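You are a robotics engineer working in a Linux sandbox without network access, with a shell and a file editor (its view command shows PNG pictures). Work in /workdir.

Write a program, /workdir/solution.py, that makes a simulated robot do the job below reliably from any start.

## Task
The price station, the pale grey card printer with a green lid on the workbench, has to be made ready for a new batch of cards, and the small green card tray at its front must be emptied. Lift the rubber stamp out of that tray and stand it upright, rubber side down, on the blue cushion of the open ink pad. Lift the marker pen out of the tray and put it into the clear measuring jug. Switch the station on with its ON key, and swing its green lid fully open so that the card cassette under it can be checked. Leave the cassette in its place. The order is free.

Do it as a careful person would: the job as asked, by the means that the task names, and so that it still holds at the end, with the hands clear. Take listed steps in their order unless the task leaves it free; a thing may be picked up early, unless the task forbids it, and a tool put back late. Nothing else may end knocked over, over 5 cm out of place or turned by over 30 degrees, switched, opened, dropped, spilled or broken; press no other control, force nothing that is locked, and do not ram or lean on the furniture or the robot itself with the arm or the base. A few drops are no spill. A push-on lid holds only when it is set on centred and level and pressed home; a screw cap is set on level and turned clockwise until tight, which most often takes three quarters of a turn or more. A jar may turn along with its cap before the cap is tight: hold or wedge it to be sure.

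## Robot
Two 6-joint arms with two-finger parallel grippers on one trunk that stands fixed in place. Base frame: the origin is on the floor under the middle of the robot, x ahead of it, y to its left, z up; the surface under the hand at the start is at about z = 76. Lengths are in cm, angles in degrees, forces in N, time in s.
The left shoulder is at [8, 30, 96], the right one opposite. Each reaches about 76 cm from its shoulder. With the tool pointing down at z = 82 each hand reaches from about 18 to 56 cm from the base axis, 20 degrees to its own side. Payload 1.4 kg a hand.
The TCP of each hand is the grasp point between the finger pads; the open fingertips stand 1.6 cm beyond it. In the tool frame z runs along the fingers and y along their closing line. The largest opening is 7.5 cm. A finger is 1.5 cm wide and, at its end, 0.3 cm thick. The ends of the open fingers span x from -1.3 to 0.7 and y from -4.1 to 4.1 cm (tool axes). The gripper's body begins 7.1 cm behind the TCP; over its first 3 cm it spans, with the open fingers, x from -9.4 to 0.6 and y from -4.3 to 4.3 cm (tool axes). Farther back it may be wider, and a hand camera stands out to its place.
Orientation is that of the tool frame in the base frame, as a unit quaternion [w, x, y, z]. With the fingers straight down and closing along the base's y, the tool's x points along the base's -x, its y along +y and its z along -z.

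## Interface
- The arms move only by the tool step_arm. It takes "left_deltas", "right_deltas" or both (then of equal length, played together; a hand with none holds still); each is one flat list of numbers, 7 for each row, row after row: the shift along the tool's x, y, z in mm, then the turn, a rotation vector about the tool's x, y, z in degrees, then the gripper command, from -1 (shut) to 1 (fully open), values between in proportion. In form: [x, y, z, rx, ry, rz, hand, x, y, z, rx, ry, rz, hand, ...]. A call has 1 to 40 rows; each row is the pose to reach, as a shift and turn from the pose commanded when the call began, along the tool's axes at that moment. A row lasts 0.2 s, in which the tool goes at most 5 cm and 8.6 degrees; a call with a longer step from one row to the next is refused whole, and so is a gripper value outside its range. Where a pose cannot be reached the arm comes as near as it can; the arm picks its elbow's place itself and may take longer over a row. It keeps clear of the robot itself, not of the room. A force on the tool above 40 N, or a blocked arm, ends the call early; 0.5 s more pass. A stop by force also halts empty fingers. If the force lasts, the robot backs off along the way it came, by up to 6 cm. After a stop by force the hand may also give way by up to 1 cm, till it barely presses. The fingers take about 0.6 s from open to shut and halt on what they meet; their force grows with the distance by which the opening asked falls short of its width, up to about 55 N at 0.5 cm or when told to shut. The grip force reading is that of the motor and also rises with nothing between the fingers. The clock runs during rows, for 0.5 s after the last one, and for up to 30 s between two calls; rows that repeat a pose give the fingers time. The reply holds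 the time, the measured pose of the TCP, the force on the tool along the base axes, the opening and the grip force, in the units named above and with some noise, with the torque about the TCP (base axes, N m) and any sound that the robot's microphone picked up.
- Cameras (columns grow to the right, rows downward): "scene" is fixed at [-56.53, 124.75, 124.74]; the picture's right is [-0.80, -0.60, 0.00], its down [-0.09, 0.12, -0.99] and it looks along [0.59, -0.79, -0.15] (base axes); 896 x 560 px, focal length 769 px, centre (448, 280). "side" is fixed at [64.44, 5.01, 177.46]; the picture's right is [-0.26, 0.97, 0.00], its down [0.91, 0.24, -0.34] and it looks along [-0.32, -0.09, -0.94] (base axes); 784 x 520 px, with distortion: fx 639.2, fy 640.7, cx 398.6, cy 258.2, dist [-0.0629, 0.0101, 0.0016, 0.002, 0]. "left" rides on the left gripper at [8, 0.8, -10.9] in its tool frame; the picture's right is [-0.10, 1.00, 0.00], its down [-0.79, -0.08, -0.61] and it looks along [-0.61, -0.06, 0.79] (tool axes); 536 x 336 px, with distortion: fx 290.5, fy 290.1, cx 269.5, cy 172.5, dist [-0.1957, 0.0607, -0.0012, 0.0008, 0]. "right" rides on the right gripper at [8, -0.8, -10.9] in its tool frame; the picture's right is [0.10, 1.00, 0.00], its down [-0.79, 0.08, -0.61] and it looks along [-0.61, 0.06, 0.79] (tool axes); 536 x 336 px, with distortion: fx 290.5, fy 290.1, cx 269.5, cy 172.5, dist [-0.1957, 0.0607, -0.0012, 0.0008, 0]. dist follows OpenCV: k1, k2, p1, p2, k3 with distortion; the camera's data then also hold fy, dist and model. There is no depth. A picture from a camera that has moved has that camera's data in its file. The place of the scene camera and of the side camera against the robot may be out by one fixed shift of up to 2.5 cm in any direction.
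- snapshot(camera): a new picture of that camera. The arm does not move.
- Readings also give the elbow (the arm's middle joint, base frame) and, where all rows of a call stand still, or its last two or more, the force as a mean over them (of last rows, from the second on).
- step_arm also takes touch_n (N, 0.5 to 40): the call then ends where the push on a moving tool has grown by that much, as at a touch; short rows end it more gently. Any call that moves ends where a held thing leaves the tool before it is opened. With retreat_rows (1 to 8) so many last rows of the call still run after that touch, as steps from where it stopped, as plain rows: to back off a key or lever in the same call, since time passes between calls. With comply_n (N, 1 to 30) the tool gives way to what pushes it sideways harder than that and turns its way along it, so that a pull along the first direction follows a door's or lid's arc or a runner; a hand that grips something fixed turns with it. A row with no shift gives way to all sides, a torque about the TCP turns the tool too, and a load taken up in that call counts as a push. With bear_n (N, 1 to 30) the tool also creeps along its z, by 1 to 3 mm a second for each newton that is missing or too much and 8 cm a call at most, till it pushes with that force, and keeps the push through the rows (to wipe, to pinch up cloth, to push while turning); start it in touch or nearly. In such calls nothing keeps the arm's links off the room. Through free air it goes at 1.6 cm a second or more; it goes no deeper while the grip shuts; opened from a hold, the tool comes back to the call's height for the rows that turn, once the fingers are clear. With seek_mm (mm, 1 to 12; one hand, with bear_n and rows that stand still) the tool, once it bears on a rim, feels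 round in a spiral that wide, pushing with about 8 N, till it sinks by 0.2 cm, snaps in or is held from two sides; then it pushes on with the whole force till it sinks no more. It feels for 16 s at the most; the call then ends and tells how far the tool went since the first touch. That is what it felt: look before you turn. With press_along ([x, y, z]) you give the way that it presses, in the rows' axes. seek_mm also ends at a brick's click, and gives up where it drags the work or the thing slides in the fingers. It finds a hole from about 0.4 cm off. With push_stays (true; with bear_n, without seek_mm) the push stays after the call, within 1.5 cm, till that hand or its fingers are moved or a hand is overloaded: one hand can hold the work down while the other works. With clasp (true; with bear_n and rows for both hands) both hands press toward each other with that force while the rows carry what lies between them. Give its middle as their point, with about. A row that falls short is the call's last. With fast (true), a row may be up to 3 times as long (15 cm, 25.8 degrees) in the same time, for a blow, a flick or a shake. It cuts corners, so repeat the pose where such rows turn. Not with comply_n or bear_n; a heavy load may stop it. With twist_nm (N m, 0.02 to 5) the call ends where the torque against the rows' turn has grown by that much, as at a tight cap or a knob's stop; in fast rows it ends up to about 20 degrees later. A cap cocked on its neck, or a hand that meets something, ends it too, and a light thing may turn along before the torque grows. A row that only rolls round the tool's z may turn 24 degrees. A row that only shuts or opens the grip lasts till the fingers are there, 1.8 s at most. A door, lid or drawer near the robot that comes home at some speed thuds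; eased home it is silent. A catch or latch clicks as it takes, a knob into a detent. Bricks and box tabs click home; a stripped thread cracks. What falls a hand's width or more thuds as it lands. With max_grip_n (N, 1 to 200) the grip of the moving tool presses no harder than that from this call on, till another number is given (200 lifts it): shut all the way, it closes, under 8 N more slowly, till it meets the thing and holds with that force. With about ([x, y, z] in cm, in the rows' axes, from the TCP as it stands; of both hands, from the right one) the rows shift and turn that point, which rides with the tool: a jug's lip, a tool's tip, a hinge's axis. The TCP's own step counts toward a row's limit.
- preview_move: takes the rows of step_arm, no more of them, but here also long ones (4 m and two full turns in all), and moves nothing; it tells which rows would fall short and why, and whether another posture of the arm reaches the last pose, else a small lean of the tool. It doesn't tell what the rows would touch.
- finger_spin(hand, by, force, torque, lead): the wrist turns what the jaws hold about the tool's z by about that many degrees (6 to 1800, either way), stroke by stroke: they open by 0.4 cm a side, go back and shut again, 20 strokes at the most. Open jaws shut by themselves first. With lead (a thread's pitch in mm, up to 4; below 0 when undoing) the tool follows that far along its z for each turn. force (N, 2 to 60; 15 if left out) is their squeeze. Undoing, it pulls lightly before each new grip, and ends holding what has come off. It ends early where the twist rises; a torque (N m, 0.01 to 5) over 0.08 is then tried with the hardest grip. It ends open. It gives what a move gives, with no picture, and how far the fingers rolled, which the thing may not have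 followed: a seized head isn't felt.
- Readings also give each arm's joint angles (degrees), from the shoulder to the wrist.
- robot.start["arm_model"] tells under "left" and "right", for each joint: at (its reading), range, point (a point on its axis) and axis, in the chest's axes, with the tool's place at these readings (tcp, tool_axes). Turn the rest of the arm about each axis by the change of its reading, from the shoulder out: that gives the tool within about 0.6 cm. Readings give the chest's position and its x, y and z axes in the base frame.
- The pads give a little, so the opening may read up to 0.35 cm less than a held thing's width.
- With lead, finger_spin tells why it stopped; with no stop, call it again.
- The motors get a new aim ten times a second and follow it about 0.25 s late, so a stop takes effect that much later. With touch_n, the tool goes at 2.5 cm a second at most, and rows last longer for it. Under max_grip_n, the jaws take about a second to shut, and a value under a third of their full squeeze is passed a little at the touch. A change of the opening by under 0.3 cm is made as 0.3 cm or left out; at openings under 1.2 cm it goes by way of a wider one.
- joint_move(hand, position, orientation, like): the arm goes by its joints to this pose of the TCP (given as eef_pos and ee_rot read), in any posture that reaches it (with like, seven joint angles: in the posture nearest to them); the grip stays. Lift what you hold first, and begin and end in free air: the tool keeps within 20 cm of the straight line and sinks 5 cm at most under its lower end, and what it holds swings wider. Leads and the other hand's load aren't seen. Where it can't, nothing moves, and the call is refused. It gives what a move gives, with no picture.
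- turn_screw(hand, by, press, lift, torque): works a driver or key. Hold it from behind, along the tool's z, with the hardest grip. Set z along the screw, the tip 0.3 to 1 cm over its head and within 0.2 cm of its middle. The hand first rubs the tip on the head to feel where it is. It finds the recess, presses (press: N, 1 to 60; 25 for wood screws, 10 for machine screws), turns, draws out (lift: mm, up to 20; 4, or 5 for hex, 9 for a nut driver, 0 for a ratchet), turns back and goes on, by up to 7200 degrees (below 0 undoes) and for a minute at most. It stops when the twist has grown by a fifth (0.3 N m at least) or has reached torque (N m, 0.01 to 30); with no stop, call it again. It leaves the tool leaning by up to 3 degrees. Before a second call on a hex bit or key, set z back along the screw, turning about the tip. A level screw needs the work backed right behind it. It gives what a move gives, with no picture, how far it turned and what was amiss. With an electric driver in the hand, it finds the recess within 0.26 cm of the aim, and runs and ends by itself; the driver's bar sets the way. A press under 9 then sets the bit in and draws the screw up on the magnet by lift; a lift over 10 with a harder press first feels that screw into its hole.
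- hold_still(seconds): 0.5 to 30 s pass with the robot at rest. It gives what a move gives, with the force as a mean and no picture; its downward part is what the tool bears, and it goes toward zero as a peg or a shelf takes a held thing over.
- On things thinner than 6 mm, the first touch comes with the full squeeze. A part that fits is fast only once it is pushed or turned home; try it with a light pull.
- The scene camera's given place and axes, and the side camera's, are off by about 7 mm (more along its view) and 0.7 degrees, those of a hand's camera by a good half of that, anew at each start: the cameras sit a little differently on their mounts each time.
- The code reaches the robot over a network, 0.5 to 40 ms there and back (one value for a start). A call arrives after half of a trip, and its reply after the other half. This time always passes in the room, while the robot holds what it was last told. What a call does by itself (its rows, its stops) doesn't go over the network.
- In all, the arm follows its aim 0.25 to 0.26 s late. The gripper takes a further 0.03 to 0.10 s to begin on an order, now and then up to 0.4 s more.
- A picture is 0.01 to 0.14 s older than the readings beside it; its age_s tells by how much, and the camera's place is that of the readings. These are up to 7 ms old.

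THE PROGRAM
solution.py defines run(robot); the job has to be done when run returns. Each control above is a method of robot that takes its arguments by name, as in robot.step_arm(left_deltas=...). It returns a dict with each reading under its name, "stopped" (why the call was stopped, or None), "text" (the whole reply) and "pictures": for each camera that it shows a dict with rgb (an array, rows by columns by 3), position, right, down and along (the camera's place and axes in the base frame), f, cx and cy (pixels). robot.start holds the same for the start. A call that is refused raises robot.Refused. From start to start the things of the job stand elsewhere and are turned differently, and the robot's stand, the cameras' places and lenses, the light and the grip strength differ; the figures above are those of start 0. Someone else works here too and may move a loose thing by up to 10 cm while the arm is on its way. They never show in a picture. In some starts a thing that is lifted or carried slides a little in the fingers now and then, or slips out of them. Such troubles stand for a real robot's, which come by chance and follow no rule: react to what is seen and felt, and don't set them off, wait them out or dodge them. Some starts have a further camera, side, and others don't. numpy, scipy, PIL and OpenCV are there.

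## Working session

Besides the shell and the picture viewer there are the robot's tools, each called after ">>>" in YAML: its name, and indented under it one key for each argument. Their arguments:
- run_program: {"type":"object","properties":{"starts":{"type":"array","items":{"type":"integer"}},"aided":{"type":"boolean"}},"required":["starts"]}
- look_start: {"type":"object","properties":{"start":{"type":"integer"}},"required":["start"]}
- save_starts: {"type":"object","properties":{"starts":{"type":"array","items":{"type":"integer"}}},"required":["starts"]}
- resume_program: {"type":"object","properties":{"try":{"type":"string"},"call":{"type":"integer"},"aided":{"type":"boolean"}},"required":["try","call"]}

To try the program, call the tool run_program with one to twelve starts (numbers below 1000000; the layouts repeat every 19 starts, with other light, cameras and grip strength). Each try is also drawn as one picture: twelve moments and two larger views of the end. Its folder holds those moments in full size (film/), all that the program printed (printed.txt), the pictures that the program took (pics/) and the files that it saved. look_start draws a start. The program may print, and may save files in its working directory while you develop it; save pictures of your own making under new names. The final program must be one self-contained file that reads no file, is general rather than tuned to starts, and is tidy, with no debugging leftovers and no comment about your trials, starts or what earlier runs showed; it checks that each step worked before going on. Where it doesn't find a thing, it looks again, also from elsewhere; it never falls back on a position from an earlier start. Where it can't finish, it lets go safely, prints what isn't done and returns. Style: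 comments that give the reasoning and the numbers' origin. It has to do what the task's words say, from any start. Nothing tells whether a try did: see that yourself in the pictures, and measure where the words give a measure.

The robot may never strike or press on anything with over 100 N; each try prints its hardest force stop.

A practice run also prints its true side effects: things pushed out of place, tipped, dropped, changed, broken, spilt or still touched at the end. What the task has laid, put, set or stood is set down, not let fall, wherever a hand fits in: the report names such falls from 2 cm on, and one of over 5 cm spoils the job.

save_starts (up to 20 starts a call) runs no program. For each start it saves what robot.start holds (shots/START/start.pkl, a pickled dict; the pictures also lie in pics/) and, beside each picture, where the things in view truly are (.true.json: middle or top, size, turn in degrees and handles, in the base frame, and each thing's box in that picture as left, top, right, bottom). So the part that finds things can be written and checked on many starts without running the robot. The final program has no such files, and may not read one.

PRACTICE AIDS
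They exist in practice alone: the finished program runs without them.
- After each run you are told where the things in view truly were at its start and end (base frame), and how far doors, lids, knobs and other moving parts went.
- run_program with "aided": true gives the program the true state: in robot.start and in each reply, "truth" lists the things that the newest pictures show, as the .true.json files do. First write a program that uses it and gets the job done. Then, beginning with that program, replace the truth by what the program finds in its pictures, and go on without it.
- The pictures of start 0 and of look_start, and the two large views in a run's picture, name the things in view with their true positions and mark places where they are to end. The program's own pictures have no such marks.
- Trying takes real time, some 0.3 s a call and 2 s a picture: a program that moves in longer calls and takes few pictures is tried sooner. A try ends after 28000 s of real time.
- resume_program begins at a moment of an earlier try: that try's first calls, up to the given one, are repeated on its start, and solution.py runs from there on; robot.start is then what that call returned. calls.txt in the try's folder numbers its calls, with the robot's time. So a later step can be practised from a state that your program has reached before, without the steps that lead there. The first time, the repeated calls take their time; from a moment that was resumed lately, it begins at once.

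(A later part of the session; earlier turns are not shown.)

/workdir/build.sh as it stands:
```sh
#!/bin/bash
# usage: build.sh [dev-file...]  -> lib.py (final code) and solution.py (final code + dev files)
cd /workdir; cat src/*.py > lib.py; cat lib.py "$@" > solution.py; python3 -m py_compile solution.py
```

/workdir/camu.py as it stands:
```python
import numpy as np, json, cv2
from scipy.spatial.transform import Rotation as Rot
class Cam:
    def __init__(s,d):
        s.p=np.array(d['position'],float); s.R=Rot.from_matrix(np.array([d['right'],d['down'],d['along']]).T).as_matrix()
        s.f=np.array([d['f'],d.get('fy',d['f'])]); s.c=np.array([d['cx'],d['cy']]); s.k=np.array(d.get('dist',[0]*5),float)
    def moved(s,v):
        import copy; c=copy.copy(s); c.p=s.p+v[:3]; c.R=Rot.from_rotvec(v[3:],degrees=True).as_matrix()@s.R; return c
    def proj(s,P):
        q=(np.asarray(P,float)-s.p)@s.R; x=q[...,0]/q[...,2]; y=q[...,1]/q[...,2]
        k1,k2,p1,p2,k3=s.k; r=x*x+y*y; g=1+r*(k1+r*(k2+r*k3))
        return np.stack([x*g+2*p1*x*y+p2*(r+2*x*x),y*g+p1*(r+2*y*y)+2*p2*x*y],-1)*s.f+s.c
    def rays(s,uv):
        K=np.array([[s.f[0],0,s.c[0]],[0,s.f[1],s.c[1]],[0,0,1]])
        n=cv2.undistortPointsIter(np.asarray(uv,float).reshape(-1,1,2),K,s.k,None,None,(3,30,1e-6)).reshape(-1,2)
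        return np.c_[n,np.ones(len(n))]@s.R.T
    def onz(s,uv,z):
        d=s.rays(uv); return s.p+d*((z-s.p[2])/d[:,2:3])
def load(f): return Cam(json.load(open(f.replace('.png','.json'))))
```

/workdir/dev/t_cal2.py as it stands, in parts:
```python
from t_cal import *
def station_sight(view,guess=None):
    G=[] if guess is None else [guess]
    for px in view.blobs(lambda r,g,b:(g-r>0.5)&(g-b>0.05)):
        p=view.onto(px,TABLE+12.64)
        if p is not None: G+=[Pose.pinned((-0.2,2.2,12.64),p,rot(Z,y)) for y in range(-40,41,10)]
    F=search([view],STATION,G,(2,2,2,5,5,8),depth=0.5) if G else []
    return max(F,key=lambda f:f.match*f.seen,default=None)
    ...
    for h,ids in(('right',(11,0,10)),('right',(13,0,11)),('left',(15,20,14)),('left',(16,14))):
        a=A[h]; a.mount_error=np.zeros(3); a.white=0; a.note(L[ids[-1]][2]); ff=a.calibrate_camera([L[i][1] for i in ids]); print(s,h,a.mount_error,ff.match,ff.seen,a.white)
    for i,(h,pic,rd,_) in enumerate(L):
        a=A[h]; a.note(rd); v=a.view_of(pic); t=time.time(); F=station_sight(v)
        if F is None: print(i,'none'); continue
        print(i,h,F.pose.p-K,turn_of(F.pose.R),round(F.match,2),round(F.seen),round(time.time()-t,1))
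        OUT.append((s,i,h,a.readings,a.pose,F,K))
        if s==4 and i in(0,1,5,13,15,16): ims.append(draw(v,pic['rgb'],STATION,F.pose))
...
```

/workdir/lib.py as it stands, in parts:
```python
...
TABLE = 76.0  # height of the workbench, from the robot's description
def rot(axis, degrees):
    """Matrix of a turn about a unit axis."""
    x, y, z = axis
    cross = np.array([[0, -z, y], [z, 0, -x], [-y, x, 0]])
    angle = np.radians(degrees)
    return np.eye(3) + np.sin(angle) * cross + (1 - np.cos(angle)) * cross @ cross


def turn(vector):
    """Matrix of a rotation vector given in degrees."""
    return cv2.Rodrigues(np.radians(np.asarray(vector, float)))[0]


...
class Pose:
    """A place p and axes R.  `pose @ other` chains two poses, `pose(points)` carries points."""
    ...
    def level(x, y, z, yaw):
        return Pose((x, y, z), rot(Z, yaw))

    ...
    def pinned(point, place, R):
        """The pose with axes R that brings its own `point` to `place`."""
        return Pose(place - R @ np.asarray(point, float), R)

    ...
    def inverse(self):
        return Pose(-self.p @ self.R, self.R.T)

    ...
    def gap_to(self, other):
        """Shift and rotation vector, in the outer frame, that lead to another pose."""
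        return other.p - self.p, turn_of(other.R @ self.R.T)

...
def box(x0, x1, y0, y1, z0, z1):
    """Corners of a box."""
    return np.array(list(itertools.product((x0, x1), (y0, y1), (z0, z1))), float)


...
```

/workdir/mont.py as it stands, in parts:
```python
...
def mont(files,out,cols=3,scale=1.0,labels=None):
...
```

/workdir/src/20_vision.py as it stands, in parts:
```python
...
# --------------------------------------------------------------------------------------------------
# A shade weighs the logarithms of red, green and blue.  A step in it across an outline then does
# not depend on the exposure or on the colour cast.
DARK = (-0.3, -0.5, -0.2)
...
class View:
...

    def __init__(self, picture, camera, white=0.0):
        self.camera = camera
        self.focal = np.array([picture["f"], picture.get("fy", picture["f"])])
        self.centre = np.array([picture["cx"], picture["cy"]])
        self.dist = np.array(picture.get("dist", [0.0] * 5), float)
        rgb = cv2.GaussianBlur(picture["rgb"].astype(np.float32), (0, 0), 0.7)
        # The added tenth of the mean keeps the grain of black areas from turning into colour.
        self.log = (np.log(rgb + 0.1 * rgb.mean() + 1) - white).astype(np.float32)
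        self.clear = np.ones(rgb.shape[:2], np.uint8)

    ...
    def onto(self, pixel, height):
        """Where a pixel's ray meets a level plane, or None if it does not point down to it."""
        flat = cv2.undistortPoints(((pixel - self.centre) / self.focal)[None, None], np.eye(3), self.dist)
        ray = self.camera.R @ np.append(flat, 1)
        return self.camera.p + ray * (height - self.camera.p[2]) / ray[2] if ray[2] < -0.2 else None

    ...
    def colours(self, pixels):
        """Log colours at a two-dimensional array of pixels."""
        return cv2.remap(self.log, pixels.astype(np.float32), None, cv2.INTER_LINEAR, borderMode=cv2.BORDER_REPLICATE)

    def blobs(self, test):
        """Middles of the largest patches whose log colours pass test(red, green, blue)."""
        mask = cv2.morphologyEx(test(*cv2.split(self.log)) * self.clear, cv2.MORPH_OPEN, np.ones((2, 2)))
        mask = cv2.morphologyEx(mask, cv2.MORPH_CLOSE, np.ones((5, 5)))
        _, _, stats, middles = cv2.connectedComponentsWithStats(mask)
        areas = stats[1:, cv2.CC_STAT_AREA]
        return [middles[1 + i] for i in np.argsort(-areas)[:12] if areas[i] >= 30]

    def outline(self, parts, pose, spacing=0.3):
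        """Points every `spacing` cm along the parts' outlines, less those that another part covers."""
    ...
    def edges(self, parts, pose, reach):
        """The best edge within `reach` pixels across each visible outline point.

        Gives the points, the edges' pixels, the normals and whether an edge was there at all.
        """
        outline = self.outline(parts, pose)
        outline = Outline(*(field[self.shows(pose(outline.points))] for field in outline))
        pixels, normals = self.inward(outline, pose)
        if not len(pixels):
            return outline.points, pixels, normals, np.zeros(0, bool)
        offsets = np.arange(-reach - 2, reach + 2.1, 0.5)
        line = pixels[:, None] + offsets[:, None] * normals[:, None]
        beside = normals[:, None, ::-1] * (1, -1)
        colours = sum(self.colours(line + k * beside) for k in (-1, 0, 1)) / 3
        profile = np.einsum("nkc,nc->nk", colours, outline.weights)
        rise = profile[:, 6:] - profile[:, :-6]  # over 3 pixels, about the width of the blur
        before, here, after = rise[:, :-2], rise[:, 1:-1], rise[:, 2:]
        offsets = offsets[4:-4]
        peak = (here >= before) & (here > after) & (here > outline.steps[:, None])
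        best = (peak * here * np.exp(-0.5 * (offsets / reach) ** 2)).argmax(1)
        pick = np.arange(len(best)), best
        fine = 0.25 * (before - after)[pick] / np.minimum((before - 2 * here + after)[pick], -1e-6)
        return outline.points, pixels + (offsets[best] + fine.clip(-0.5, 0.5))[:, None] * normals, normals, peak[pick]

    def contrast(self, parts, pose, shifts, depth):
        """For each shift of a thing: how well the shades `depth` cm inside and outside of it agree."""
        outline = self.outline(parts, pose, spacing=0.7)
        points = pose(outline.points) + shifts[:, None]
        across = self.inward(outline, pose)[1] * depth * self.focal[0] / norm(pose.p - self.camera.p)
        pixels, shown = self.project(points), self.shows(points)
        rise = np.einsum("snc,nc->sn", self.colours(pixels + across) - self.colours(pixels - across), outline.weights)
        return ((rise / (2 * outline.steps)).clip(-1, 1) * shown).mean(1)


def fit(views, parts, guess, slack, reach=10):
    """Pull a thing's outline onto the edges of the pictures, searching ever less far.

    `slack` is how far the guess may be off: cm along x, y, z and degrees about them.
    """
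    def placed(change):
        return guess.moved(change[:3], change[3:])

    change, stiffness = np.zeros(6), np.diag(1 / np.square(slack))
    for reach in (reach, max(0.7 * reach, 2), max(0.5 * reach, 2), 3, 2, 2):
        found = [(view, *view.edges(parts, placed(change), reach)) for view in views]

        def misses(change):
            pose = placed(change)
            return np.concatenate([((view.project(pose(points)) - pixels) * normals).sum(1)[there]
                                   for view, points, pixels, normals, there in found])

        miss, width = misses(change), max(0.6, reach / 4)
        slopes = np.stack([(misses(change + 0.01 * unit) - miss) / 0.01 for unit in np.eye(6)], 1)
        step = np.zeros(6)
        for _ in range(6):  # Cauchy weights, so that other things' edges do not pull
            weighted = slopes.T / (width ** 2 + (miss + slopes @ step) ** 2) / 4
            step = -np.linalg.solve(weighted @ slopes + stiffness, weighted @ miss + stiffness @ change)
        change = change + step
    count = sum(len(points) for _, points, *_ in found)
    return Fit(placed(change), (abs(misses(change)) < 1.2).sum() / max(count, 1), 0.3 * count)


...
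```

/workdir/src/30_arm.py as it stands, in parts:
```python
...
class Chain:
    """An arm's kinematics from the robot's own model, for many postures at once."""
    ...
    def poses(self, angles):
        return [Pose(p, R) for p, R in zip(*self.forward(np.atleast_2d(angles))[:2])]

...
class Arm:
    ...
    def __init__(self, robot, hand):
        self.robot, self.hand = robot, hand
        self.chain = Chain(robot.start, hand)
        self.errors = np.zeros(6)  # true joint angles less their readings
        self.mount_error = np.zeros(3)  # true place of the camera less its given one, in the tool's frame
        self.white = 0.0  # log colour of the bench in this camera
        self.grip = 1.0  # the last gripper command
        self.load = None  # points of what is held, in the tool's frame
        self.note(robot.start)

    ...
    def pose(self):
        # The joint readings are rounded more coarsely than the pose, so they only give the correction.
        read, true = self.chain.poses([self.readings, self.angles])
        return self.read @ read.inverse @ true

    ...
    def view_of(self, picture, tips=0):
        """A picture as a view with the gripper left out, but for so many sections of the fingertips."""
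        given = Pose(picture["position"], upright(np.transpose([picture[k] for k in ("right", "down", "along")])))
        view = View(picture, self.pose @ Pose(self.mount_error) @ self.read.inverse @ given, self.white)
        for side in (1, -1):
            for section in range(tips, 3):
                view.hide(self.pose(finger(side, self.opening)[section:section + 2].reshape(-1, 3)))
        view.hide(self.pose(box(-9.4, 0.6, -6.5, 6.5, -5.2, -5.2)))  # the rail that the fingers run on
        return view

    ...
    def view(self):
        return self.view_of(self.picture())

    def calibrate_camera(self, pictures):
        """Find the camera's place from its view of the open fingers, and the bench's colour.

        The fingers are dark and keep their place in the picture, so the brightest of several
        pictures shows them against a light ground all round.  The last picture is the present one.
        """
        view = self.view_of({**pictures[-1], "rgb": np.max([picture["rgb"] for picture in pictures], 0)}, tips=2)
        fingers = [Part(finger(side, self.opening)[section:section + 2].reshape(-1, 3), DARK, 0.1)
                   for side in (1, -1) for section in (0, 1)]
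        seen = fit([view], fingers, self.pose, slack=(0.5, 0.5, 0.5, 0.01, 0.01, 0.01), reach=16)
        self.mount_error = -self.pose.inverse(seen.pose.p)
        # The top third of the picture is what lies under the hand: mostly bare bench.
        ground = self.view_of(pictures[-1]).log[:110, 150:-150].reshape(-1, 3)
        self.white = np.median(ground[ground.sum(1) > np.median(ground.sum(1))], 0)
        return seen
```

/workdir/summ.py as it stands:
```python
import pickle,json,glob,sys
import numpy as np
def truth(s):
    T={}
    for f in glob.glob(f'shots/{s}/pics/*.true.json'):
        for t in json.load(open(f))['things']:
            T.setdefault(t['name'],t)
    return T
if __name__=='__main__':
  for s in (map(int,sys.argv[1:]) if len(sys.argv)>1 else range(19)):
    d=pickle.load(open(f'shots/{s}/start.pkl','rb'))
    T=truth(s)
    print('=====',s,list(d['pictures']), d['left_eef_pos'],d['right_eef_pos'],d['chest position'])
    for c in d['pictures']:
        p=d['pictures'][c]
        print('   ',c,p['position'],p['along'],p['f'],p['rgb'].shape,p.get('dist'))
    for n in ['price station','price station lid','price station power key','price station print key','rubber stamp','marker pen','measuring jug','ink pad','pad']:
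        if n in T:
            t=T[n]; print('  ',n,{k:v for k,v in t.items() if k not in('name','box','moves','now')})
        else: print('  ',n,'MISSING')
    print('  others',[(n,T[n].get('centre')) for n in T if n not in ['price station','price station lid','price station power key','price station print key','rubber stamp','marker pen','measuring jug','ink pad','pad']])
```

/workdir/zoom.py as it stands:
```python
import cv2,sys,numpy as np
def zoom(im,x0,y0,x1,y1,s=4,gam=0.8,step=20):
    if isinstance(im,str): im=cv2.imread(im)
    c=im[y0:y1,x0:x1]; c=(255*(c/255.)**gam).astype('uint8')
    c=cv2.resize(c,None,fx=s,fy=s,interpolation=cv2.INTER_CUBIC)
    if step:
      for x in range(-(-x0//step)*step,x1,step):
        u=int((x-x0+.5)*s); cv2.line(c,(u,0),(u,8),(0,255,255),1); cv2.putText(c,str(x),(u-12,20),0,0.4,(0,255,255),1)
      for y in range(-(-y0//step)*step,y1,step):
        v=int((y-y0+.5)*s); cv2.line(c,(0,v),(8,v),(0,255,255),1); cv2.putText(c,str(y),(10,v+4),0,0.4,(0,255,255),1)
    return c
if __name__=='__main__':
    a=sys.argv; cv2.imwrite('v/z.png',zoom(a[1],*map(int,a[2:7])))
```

View /workdir/v/a.png

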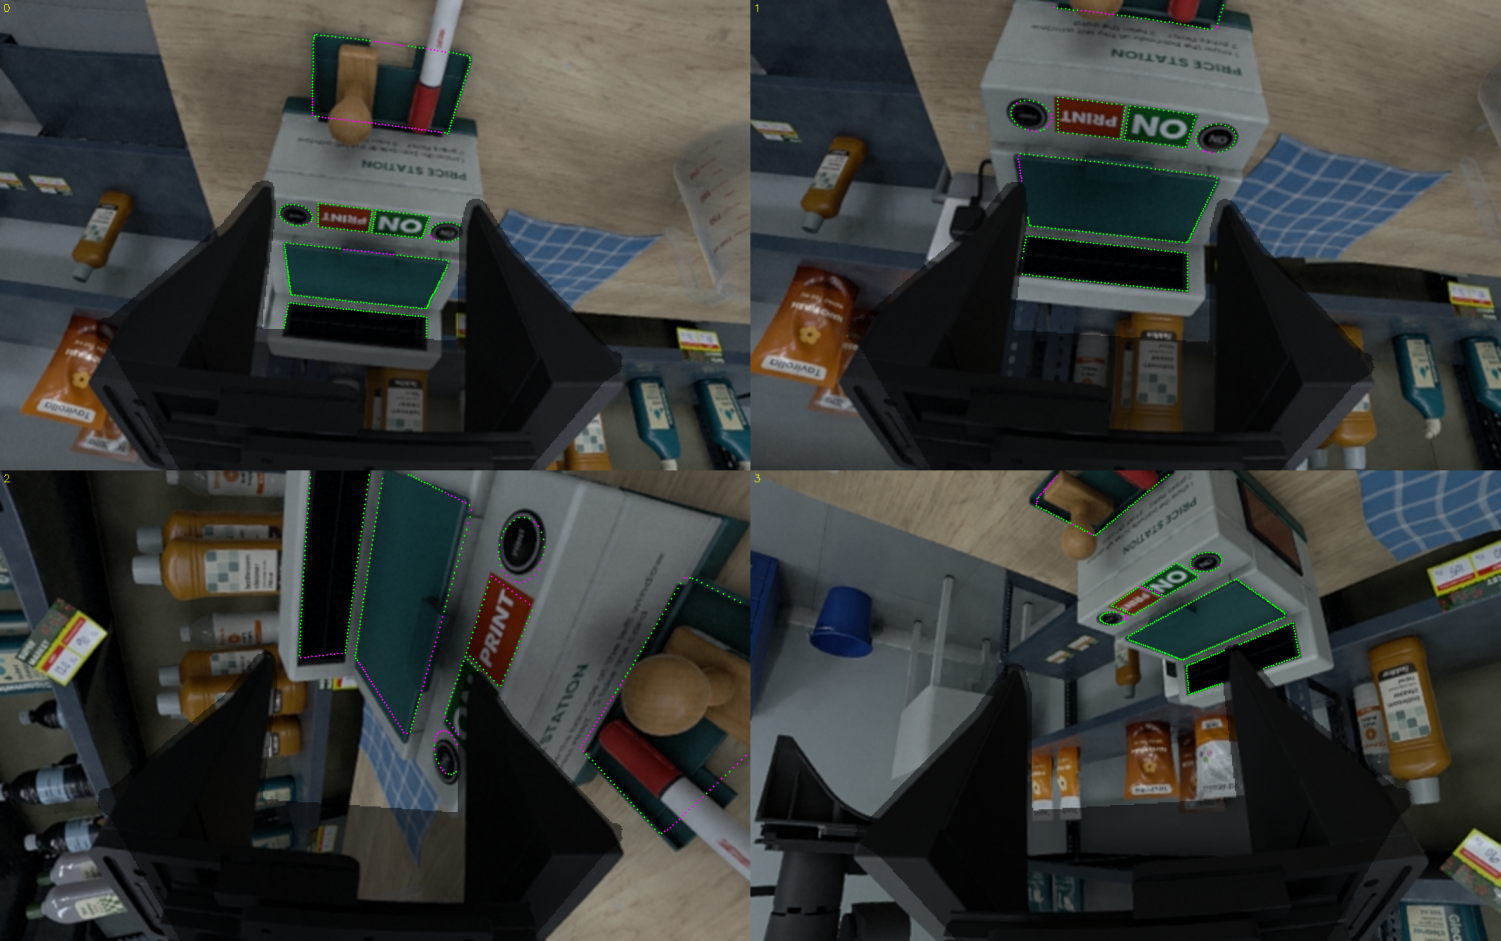

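```bash
cd /workdir && python3 - <<'E'
s=open('src/20_vision.py').read()
s=s.replace("for reach in (reach, max(0.7 * reach, 2), max(0.5 * reach, 2), 3, 2, 2):","for reach in np.geomspace(reach, 2, 9).round():")
open('src/20_vision.py','w').write(s)
s=open('src/30_arm.py').read()
s=s.replace("box(-9.4, 0.6, -6.5, 6.5, -5.2, -5.2)","box(-9.4, 0.6, -6.5, 6.5, -6.1, -6.1)")
open('src/30_arm.py','w').write(s)
s=open('dev/t_cal2.py').read()
s=s.replace('''        if p is not None: G+=[Pose.pinned((-0.2,2.2,12.64),p,rot(Z,y)) for y in range(-40,41,10)]
''','''        if p is None: continue
        for lean in itertools.product((-4,0,4),(-4,0,4),[0]):
            q=view.onto(px,p[2]+(turn(lean)@(p-tcp)-(p-tcp))[2])
            G+=[Pose.pinned((-0.2,2.2,12.64),q,turn(lean)@rot(Z,y)) for y in range(-30,31,5)]
''').replace("def station_sight(view,guess=None)","def station_sight(view,tcp,guess=None)").replace("station_sight(v)","station_sight(v,a.pose.p)").replace("(g-r>0.5)&(g-b>0.05)","(g-r>0.4)&(g-b>0.0)")
open('dev/t_cal2.py','w').write(s)
E
./build.sh; cd dev; python3 t_cal2.py | awk '{printf "%s%s", $0, (NR%2? "  ||  ":"\n")}'
```

```text
11 right [0.08 0.29 0.29] 0.971830985915493 21.3 [4.92 4.84 4.74]  ||  11 right [0.07 0.26 0.29] 0.9863013698630136 21.9 [4.98 4.9  4.75]
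11 left [ 0.54  0.31 -0.71] 0.9753086419753086 24.3 [5.12 5.04 4.9 ]  ||  11 left [ 0.54  0.31 -0.71] 0.9135802469135802 24.3 [5.12 5.04 4.9 ]
0 right [-1.22 -1.29 -1.76] [-3.1   3.76  3.11] 0.81 164 0.5  ||  1 right [-1.32 -1.76 -1.21] [-3.1   4.15  2.86] 0.91 124 0.5
2 right [-2.51 -0.89  0.32] [-2.62 -0.98  4.81] 0.43 109 0.5  ||  3 right [-0.44 -2.01 -2.02] [-4.53  2.98  1.69] 0.83 112 0.7
4 right [ 0.19 -1.77 -2.1 ] [-4.64  2.52  1.22] 0.82 126 0.5  ||  5 right [ 0.14 -2.16 -1.12] [-5.95  3.38  0.52] 0.83 112 0.5
6 right [-0.93 -2.16 -1.73] [-4.    3.67  2.12] 0.87 127 0.5  ||  7 right [-0.23 -2.15 -1.13] [-7.84 -3.69 -0.83] 0.39 128 0.5
8 right [-1.33 -1.99 -1.64] [-3.52  4.05  2.65] 0.92 127 0.5  ||  9 right [-1.41  0.38 -1.31] [-1.01  3.01  2.75] 0.82 153 0.8
10 right [-1.66 -0.1  -1.48] [-1.8  3.3  3. ] 0.8 134 0.8  ||  11 right [-2.04  0.11 -2.28] [-1.82  3.73  2.89] 0.78 167 0.8
12 right [-1.42 -1.21 -1.68] [-3.18  4.02  3.14] 0.77 165 0.5  ||  13 right [-3.3   1.21 -1.69] [-0.73  4.7   3.02] 0.77 73 0.5
14 left [-12.09  51.22   1.4 ] [-0.54 -5.58 -3.83] 0.11 142 0.5  ||  15 left [ 0.68 -0.41  0.95] [-2.63  1.78  4.96] 0.74 148 0.8
16 left [ 0.62 -1.84  0.25] [-4.31  0.76  4.64] 0.76 148 0.6  ||  17 left [-0.82 -2.07  0.99] [-4.63  2.39  3.91] 0.87 134 0.5
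18 left [ 0.27 -1.84  0.12] [-4.63  1.82  3.72] 0.7 123 0.5  ||  19 left [-0.98 -0.88  0.49] [-3.38  2.75  4.15] 0.81 165 0.6
20 left [ 0.06 -0.56  0.51] [-3.44  1.11  5.  ] 0.79 160 0.5  ||  21 left [ 0.53 -2.58  0.63] [-6.06  0.85  3.89] 0.76 156 0.5
22 left [-0.24 -1.53  1.58] [-3.85  2.57  3.69] 0.8 168 0.8  ||  23 left [ 1.95 -1.42  0.27] [-3.64  0.23  4.47] 0.76 148 0.8
4 right [ 0.33  0.22 -0.13] 0.961038961038961 23.099999999999998 [4.93 4.86 4.74]  ||  4 right [ 0.34  0.25 -0.1 ] 0.96 22.5 [4.95 4.87 4.74]
4 left [-0.24  0.13  0.33] 0.9871794871794872 23.4 [4.93 4.87 4.71]  ||  4 left [-0.24  0.13  0.33] 0.9615384615384616 23.4 [4.93 4.87 4.71]
0 right [1.02 0.99 0.48] [ 1.51 -2.08 -1.29] 0.82 166 0.5  ||  1 right [ 2.    1.   -0.11] [ 1.75 -3.56 -1.32] 0.79 135 0.5
2 right [0.86 1.33 0.72] [ 2.05 -2.33 -1.09] 0.91 116 0.5  ||  3 right [0.69 1.24 0.99] [ 1.96 -2.03 -1.28] 0.8 147 0.5
4 right [0.55 0.88 1.12] [ 2.1  -1.6  -1.35] 0.81 142 0.6  ||  5 right [0.94 1.49 0.4 ] [ 3.14 -3.12 -0.74] 0.74 142 0.5
6 right [1.08 1.09 0.72] [ 2.1  -2.23 -1.46] 0.86 127 0.5  ||  7 right [0.7  1.69 0.95] [ 3.41 -2.15 -0.33] 0.8 131 0.5
8 right [1.03 0.99 0.6 ] [ 1.71 -1.84 -1.44] 0.79 142 0.5  ||  9 right [0.85 0.21 0.55] [ 0.18 -1.82 -2.05] 0.79 133 0.8
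10 right [0.95 0.44 0.55] [ 0.25 -2.14 -1.76] 0.79 121 0.6  ||  11 right [1.13 0.35 0.84] [ 0.71 -2.13 -1.48] 0.76 134 0.8
12 right [0.9  0.99 0.55] [ 1.41 -1.99 -1.31] 0.81 166 0.5  ||  13 none
14 left [-3.   -0.92 -1.45] [ 0.14  2.9  -2.18] 0.75 124 0.9  ||  15 left [-1.42  0.46 -1.68] [ 1.95  1.92 -2.02] 0.79 164 0.9
16 left [ 0.67  0.39 -1.97] [ 1.74 -0.17 -1.61] 0.81 143 0.6  ||  17 left [ 0.17  1.26 -1.29] [ 2.64  0.86 -1.39] 0.91 123 0.6
18 left [ 1.84  0.08 -1.88] [ 1.26 -0.57 -1.57] 0.72 120 0.5  ||  19 left [ 0.02  0.29 -1.35] [ 1.87  0.59 -1.97] 0.8 166 0.6
20 left [-0.43  0.9  -1.49] [ 2.47  1.43 -2.12] 0.81 168 0.5  ||  21 left [ 0.73  1.86 -1.41] [ 3.78  0.6  -0.56] 0.83 120 0.5
22 left [-0.07  1.27 -1.35] [ 2.42  1.02 -1.14] 0.85 150 0.5  ||  23 left [-1.36  0.53 -1.66] [ 2.    1.85 -1.96] 0.79 162 0.8
7 right [-0.32  0.2   0.56] 1.0 22.5 [5.09 5.01 4.89]  ||  7 right [-0.33  0.14  0.56] 1.0 22.8 [4.96 4.87 4.73]
7 left [ 0.06 -0.18  0.62] 1.0 21.0 [4.92 4.81 4.67]  ||  7 left [ 0.07 -0.18  0.61] 0.8714285714285714 21.0 [4.92 4.81 4.67]
0 right [0.79 0.8  0.13] [ 2.23 -1.32 -1.81] 0.74 166 0.5  ||  1 right [ 1.7   0.96 -0.22] [ 2.65 -2.74 -1.7 ] 0.75 132 0.5
2 right [0.74 1.14 0.44] [ 2.75 -1.54 -1.03] 0.82 122 0.5  ||  3 right [0.55 1.24 0.61] [ 2.52 -1.38 -0.98] 0.79 143 0.5
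4 right [1.1  1.42 0.33] [ 3.05 -2.2  -0.53] 0.72 138 0.5  ||  5 right [0.99 1.34 0.09] [ 3.66 -2.4   0.43] 0.78 132 0.5
6 right [0.87 1.01 0.38] [ 2.82 -1.57 -1.5 ] 0.82 127 0.5  ||  7 right [ 1.28  0.95 -0.17] [ 3.36 -2.1  -0.45] 0.78 125 0.5
8 right [0.8  1.02 0.29] [ 2.46 -1.14 -1.57] 0.76 136 0.5  ||  9 right [0.75 0.18 0.5 ] [ 1.15 -1.08 -2.55] 0.77 136 0.5
10 right [0.91 0.52 0.53] [ 1.44 -1.46 -2.33] 0.79 120 0.5  ||  11 right [1.05 0.35 0.65] [ 1.78 -1.5  -1.94] 0.77 148 0.5
12 right [0.85 0.86 0.14] [ 2.19 -1.42 -1.87] 0.73 168 0.5  ||  13 none
14 left [ 1.53 -0.43  1.91] [-0.31 -3.93 -0.47] 0.79 141 1.1  ||  15 left [ 2.32 -3.57  2.61] [-3.5  -4.71 -0.82] 0.82 168 0.8
16 left [ 0.98 -2.99  2.91] [-3.41 -3.43 -0.26] 0.8 152 0.5  ||  17 left [ 0.73 -2.82  2.82] [-3.37 -3.46 -0.22] 0.85 136 0.5
18 left [ 2.31 -3.44  2.46] [-3.85 -4.78  0.26] 0.82 129 0.5  ||  19 left [ 2.31 -3.84  2.44] [-3.81 -4.87 -0.23] 0.78 168 0.6
20 left [ 0.61 -3.46  2.4 ] [-3.78 -3.07 -0.44] 0.81 164 0.5  ||  21 left [ 1.46 -3.31  2.83] [-4.31 -4.09  0.21] 0.77 158 0.5
22 left [ 1.21 -1.69  3.04] [-2.29 -3.63 -0.26] 0.85 167 0.5  ||  23 left [ 1.32 -2.68  3.12] [-2.65 -3.64 -0.29] 0.81 168 0.8
```

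```bash
cd /workdir && python3 - <<'E'
s=open('src/20_vision.py').read()
s=s.replace('''# A shade weighs the logarithms of red, green and blue.  A step in it across an outline then does
# not depend on the exposure or on the colour cast.''','''# A shade weighs the relative changes of red, green and blue.  A step in it across an outline then
# does not depend on the exposure or on the colour cast.''')
s=s.replace("white=0.0):","bench=1.0):")
s=s.replace("self.log = (np.log(rgb + 0.1 * rgb.mean() + 1) - white).astype(np.float32)","self.rgb = ((rgb + 0.1 * rgb.mean() + 1) / bench).astype(np.float32)")
s=s.replace('"""Log colours at a','"""Colours at a').replace("cv2.remap(self.log,","cv2.remap(self.rgb,").replace("cv2.split(self.log)","cv2.split(np.log(self.rgb))")
s=s.replace('''profile = np.einsum("nkc,nc->nk", colours, outline.weights)''','''profile = np.einsum("nkc,nc->nk", colours, outline.weights / colours.mean(1))''')
s=s.replace('''        rise = np.einsum("snc,nc->sn", self.colours(pixels + across) - self.colours(pixels - across), outline.weights)
''','''        ratios = self.colours(pixels + across) / self.colours(pixels - across)
        rise = np.einsum("snc,nc->sn", np.log(ratios), outline.weights)
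''')
open('src/20_vision.py','w').write(s)
s=open('src/30_arm.py').read()
s=s.replace("self.white = 0.0  # log colour","self.bench = 1.0  # colour").replace("self.white","self.bench").replace(".log[:110",".rgb[:110")
open('src/30_arm.py','w').write(s)
s=open('dev/t_cal2.py').read()
s=s.replace("a.white=0","a.bench=1").replace("a.white","a.bench").replace("a.pose,F,K))","a.pose,F,K,v))")
open('dev/t_cal2.py','w').write(s)
E
./build.sh; cd dev; python3 t_cal2.py > /tmp/o.txt; grep -E "^(0|1|2|12) right" /tmp/o.txt
cat > t_cal3.py <<'E'
from t_cal import *
O=pickle.load(open('sights.pkl','rb'))
def solve(ch,S,z=0.3):
    def res(x):
        st=Pose.level(x[6],x[7],TABLE+x[8],x[9]); r=[]
        for q,rel in S:
            rd,tr=ch.poses([q,q+x[:6]]); a=tr@rel@Pose((0,0,12)); sh,ro=a.gap_to(st@Pose((0,0,12))); r+=[sh/.15,ro/.4,(tr.p-rd.p)/.8/np.sqrt(len(S))]
        return np.concatenate(r+[x[:6]/[1,3,3,3,1,3],[x[8]/z]])
    return least_squares(res,np.r_[np.zeros(6),55,-12,0,0]).x
for s in(4,7,11):
  st=pickle.load(open(f'/workdir/shots/{s}/start.pkl','rb'))
  for h,sub in(('right',[0,11]),('left',[15,22])):
    ch=Chain(st,h); S={o[1]:(o[3],o[4].inverse@o[5].pose) for o in O if o[0]==s and o[2]==h and o[5].match>.65}; K=[o[6] for o in O if o[0]==s][0]
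    for use in(list(S),sub,sub[:1]):
        x=solve(ch,[S[i] for i in use if i in S]); E=[]
        for i,(q,rel) in S.items():
            a=ch.poses(q+x[:6])[0]@rel@Pose((0,0,12)); E.append(np.concatenate(a.gap_to(Pose.level(x[6],x[7],TABLE+x[8]+12,x[9]))))
        print(s,h,len(use),'off',x[:6],'st',x[6:8]-K[:2],x[8:],'rms',np.sqrt(np.mean(np.square(E),0)))
E
python3 t_cal3.py
```

```text
0 right [-1.5  -1.28 -1.5 ] [-3.03  3.81  3.1 ] 0.86 163 0.6
1 right [-1.44 -1.74 -1.04] [-2.99  4.05  2.87] 0.96 124 0.6
2 right [-1.45 -0.56 -0.19] [-1.4  -2.29  7.01] 0.42 112 0.6
12 right [-1.51 -1.18 -1.53] [-3.02  3.83  3.16] 0.86 165 0.6
0 right [0.75 0.99 0.7 ] [ 1.55 -2.1  -1.23] 0.86 166 0.6
1 right [0.87 0.86 0.59] [ 1.51 -2.06 -1.5 ] 0.92 128 0.5
2 right [0.75 1.33 0.8 ] [ 2.08 -2.35 -1.08] 0.96 116 0.5
12 right [0.67 1.   0.75] [ 1.5  -2.03 -1.26] 0.86 166 0.5
0 right [0.6  0.82 0.27] [ 2.36 -1.32 -1.77] 0.85 166 0.5
1 right [0.79 0.86 0.34] [ 2.44 -1.44 -1.78] 0.95 124 0.4
2 right [0.66 1.14 0.49] [ 2.79 -1.53 -0.97] 0.95 122 0.4
12 right [0.58 0.88 0.32] [ 2.32 -1.3  -1.79] 0.84 168 0.5
4 right 13 off [ 0.02  0.14  0.41  1.72 -0.32 -1.52] st [-0.86  0.14] [-0.16  0.15] rms [0.1  0.13 0.07 0.16 0.1  0.18]
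4 right 2 off [ 0.01  0.91 -0.99  2.34 -0.33 -1.49] st [-0.67  0.33] [-0.04  0.23] rms [0.16 0.15 0.1  0.17 0.1  0.22]
4 right 1 off [ 0.01  0.9  -0.95  2.45 -0.11 -0.6 ] st [-0.63  0.16] [-0.06 -0.58] rms [0.13 0.2  0.09 0.46 0.2  0.23]
4 left 10 off [-0.06 -0.32  0.57 -2.77  0.26  2.91] st [1.23 0.09] [-0.14  0.74] rms [0.16 0.16 0.14 0.21 0.19 0.22]
4 left 2 off [-0.   -0.77  1.1  -3.1   0.57  3.35] st [1.43 0.38] [-0.01  1.21] rms [0.21 0.19 0.18 0.35 0.19 0.22]
4 left 1 off [-0.11 -1.18  0.82 -2.   -0.38  1.11] st [ 0.09 -0.26] [ 0.02 -1.18] rms [0.57 0.41 0.23 0.44 0.37 0.38]
7 right 13 off [ 0.27  0.5   0.57  0.86  1.04 -1.91] st [-0.37 -0.28] [-0.59 -0.11] rms [0.14 0.12 0.1  0.14 0.38 0.12]
7 right 2 off [ 0.26  0.49 -0.69  2.18  1.18 -1.09] st [-0.41 -0.5 ] [-0.07 -0.96] rms [0.19 0.26 0.13 0.44 0.41 0.26]
7 right 1 off [ 0.23  0.75 -1.18  2.23  0.67 -2.43] st [-0.3  -0.04] [-0.09  0.4 ] rms [0.23 0.17 0.18 0.17 0.39 0.13]
7 left 10 off [0.02 0.19 1.64 3.02 0.4  0.8 ] st [-1.75 -0.11] [-0.43  0.48] rms [0.39 0.31 0.25 0.47 0.64 0.25]
7 left 2 off [ 0.17  1.77 -0.82  3.26  1.29  1.39] st [-0.57 -0.07] [0.07 1.16] rms [0.37 0.54 0.39 0.67 0.74 0.36]
7 left 1 off [ 0.09  2.13 -1.25  3.54  0.36 -0.66] st [-1.5  -0.98] [-0.01 -1.25] rms [0.63 0.42 0.26 0.3  0.84 0.56]
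11 right 12 off [-0.16 -0.39  0.33 -4.19 -0.04  3.67] st [1.66 0.06] [-0.2  -0.54] rms [0.12 0.08 0.11 0.23 0.22 0.13]
11 right 2 off [-0.15 -1.34  0.48 -3.35 -0.05  3.4 ] st [1.09 0.02] [ 0.01 -0.21] rms [0.25 0.15 0.17 0.15 0.23 0.18]
11 right 1 off [-0.16 -2.51  1.77 -3.56 -0.38  2.23] st [0.62 0.01] [0.03 1.06] rms [0.32 0.36 0.22 0.47 0.33 0.41]
11 left 9 off [ 0.46 -0.49  2.11 -0.25  1.5  -4.71] st [-0.39  0.5 ] [-0.37  0.8 ] rms [0.43 0.3  0.28 0.49 0.45 0.36]
11 left 2 off [ 0.47  0.29  0.74 -0.05  1.62 -4.36] st [0.19 0.42] [0.   1.17] rms [0.47 0.41 0.28 0.77 0.42 0.34]
11 left 1 off [ 0.42  0.45  0.09  0.34  1.11 -4.76] st [-0.16  0.04] [0.04 0.4 ] rms [0.47 0.36 0.31 0.88 0.44 0.37]
```

```bash
cd /workdir && python3 - <<'E'
from camu import *
np.set_printoptions(precision=1,suppress=True)
sc=load('start0/pics/000_scene.png'); sd=load('start0/pics/000_side.png')
for z in (80,82,84,85,86,87):
    print(z,'base',sc.onz([(497,416)],z),sd.onz([(285,68),(637,148),(472,48)],z).tolist().__repr__()[:0],sd.onz([(285,68),(637,148),(472,48)],z)[:,:2].ravel(),'corner',sc.onz([(388,437),(503,462)],z)[:,:2].ravel(),sd.onz([(193,98),(680,208)],z)[:,:2].ravel())
import glob,pickle
from summ import truth
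for s in range(19):
    T=truth(s); d=[v for k,v in T.items() if 'drawer' in k]
    print(s,T['price station lid']['centre'][0]-6.8,d[0]['handles'][0][0] if d else None,end=' | ')
E
python3 - <<'E'
import sys; sys.path.insert(0,'/workdir')
from zoom import zoom; from mont import mont; import glob
f=lambda s,c:glob.glob(f'/workdir/shots/{s}/pics/*{c}.png')[0]
mont([f(5,'scene'),f(17,'scene'),f(18,'side'),f(13,'side')],'/workdir/v/a.png',2,.8)
E
```

```text
80 base [[15.  13.5 80. ]]  [  0.7 -33.7   0.5  30.8 -12.4  -1.6] corner [23.7 33.1  2.7 30.9] [ 10.9 -47.8   9.9  39.4]
82 base [[11.8 18.5 82. ]]  [  2.  -32.9   1.8  30.3 -10.9  -1.5] corner [20.1 37.2  0.1 35.1] [ 12.  -46.7  11.   38.7]
84 base [[ 8.6 23.5 84. ]]  [  3.3 -32.1   3.1  29.7  -9.3  -1.3] corner [16.5 41.3 -2.6 39.3] [ 13.1 -45.6  12.2  38. ]
85 base [[ 7.  25.9 85. ]]  [  3.9 -31.7   3.7  29.5  -8.5  -1.3] corner [14.7 43.4 -3.9 41.4] [ 13.7 -45.1  12.7  37.6]
86 base [[ 5.4 28.4 86. ]]  [  4.6 -31.3   4.4  29.2  -7.7  -1.2] corner [12.9 45.4 -5.2 43.5] [ 14.2 -44.5  13.3  37.3]
87 base [[ 3.8 30.9 87. ]]  [  5.2 -30.9   5.   28.9  -6.9  -1.1] corner [11.1 47.5 -6.6 45.6] [ 14.8 -44.   13.8  36.9]
0 55.2 22.1 | 1 55.2 None | 2 55.2 None | 3 55.2 None | 4 55.2 None | 5 60.2 27.1 | 6 55.2 None | 7 55.2 None | 8 60.2 None | 9 55.2 None | 10 55.2 None | 11 50.2 None | 12 55.2 None | 13 60.2 None | 14 55.2 None | 15 55.2 None | 16 55.2 None | 17 55.2 None | 18 50.2 None | 
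```

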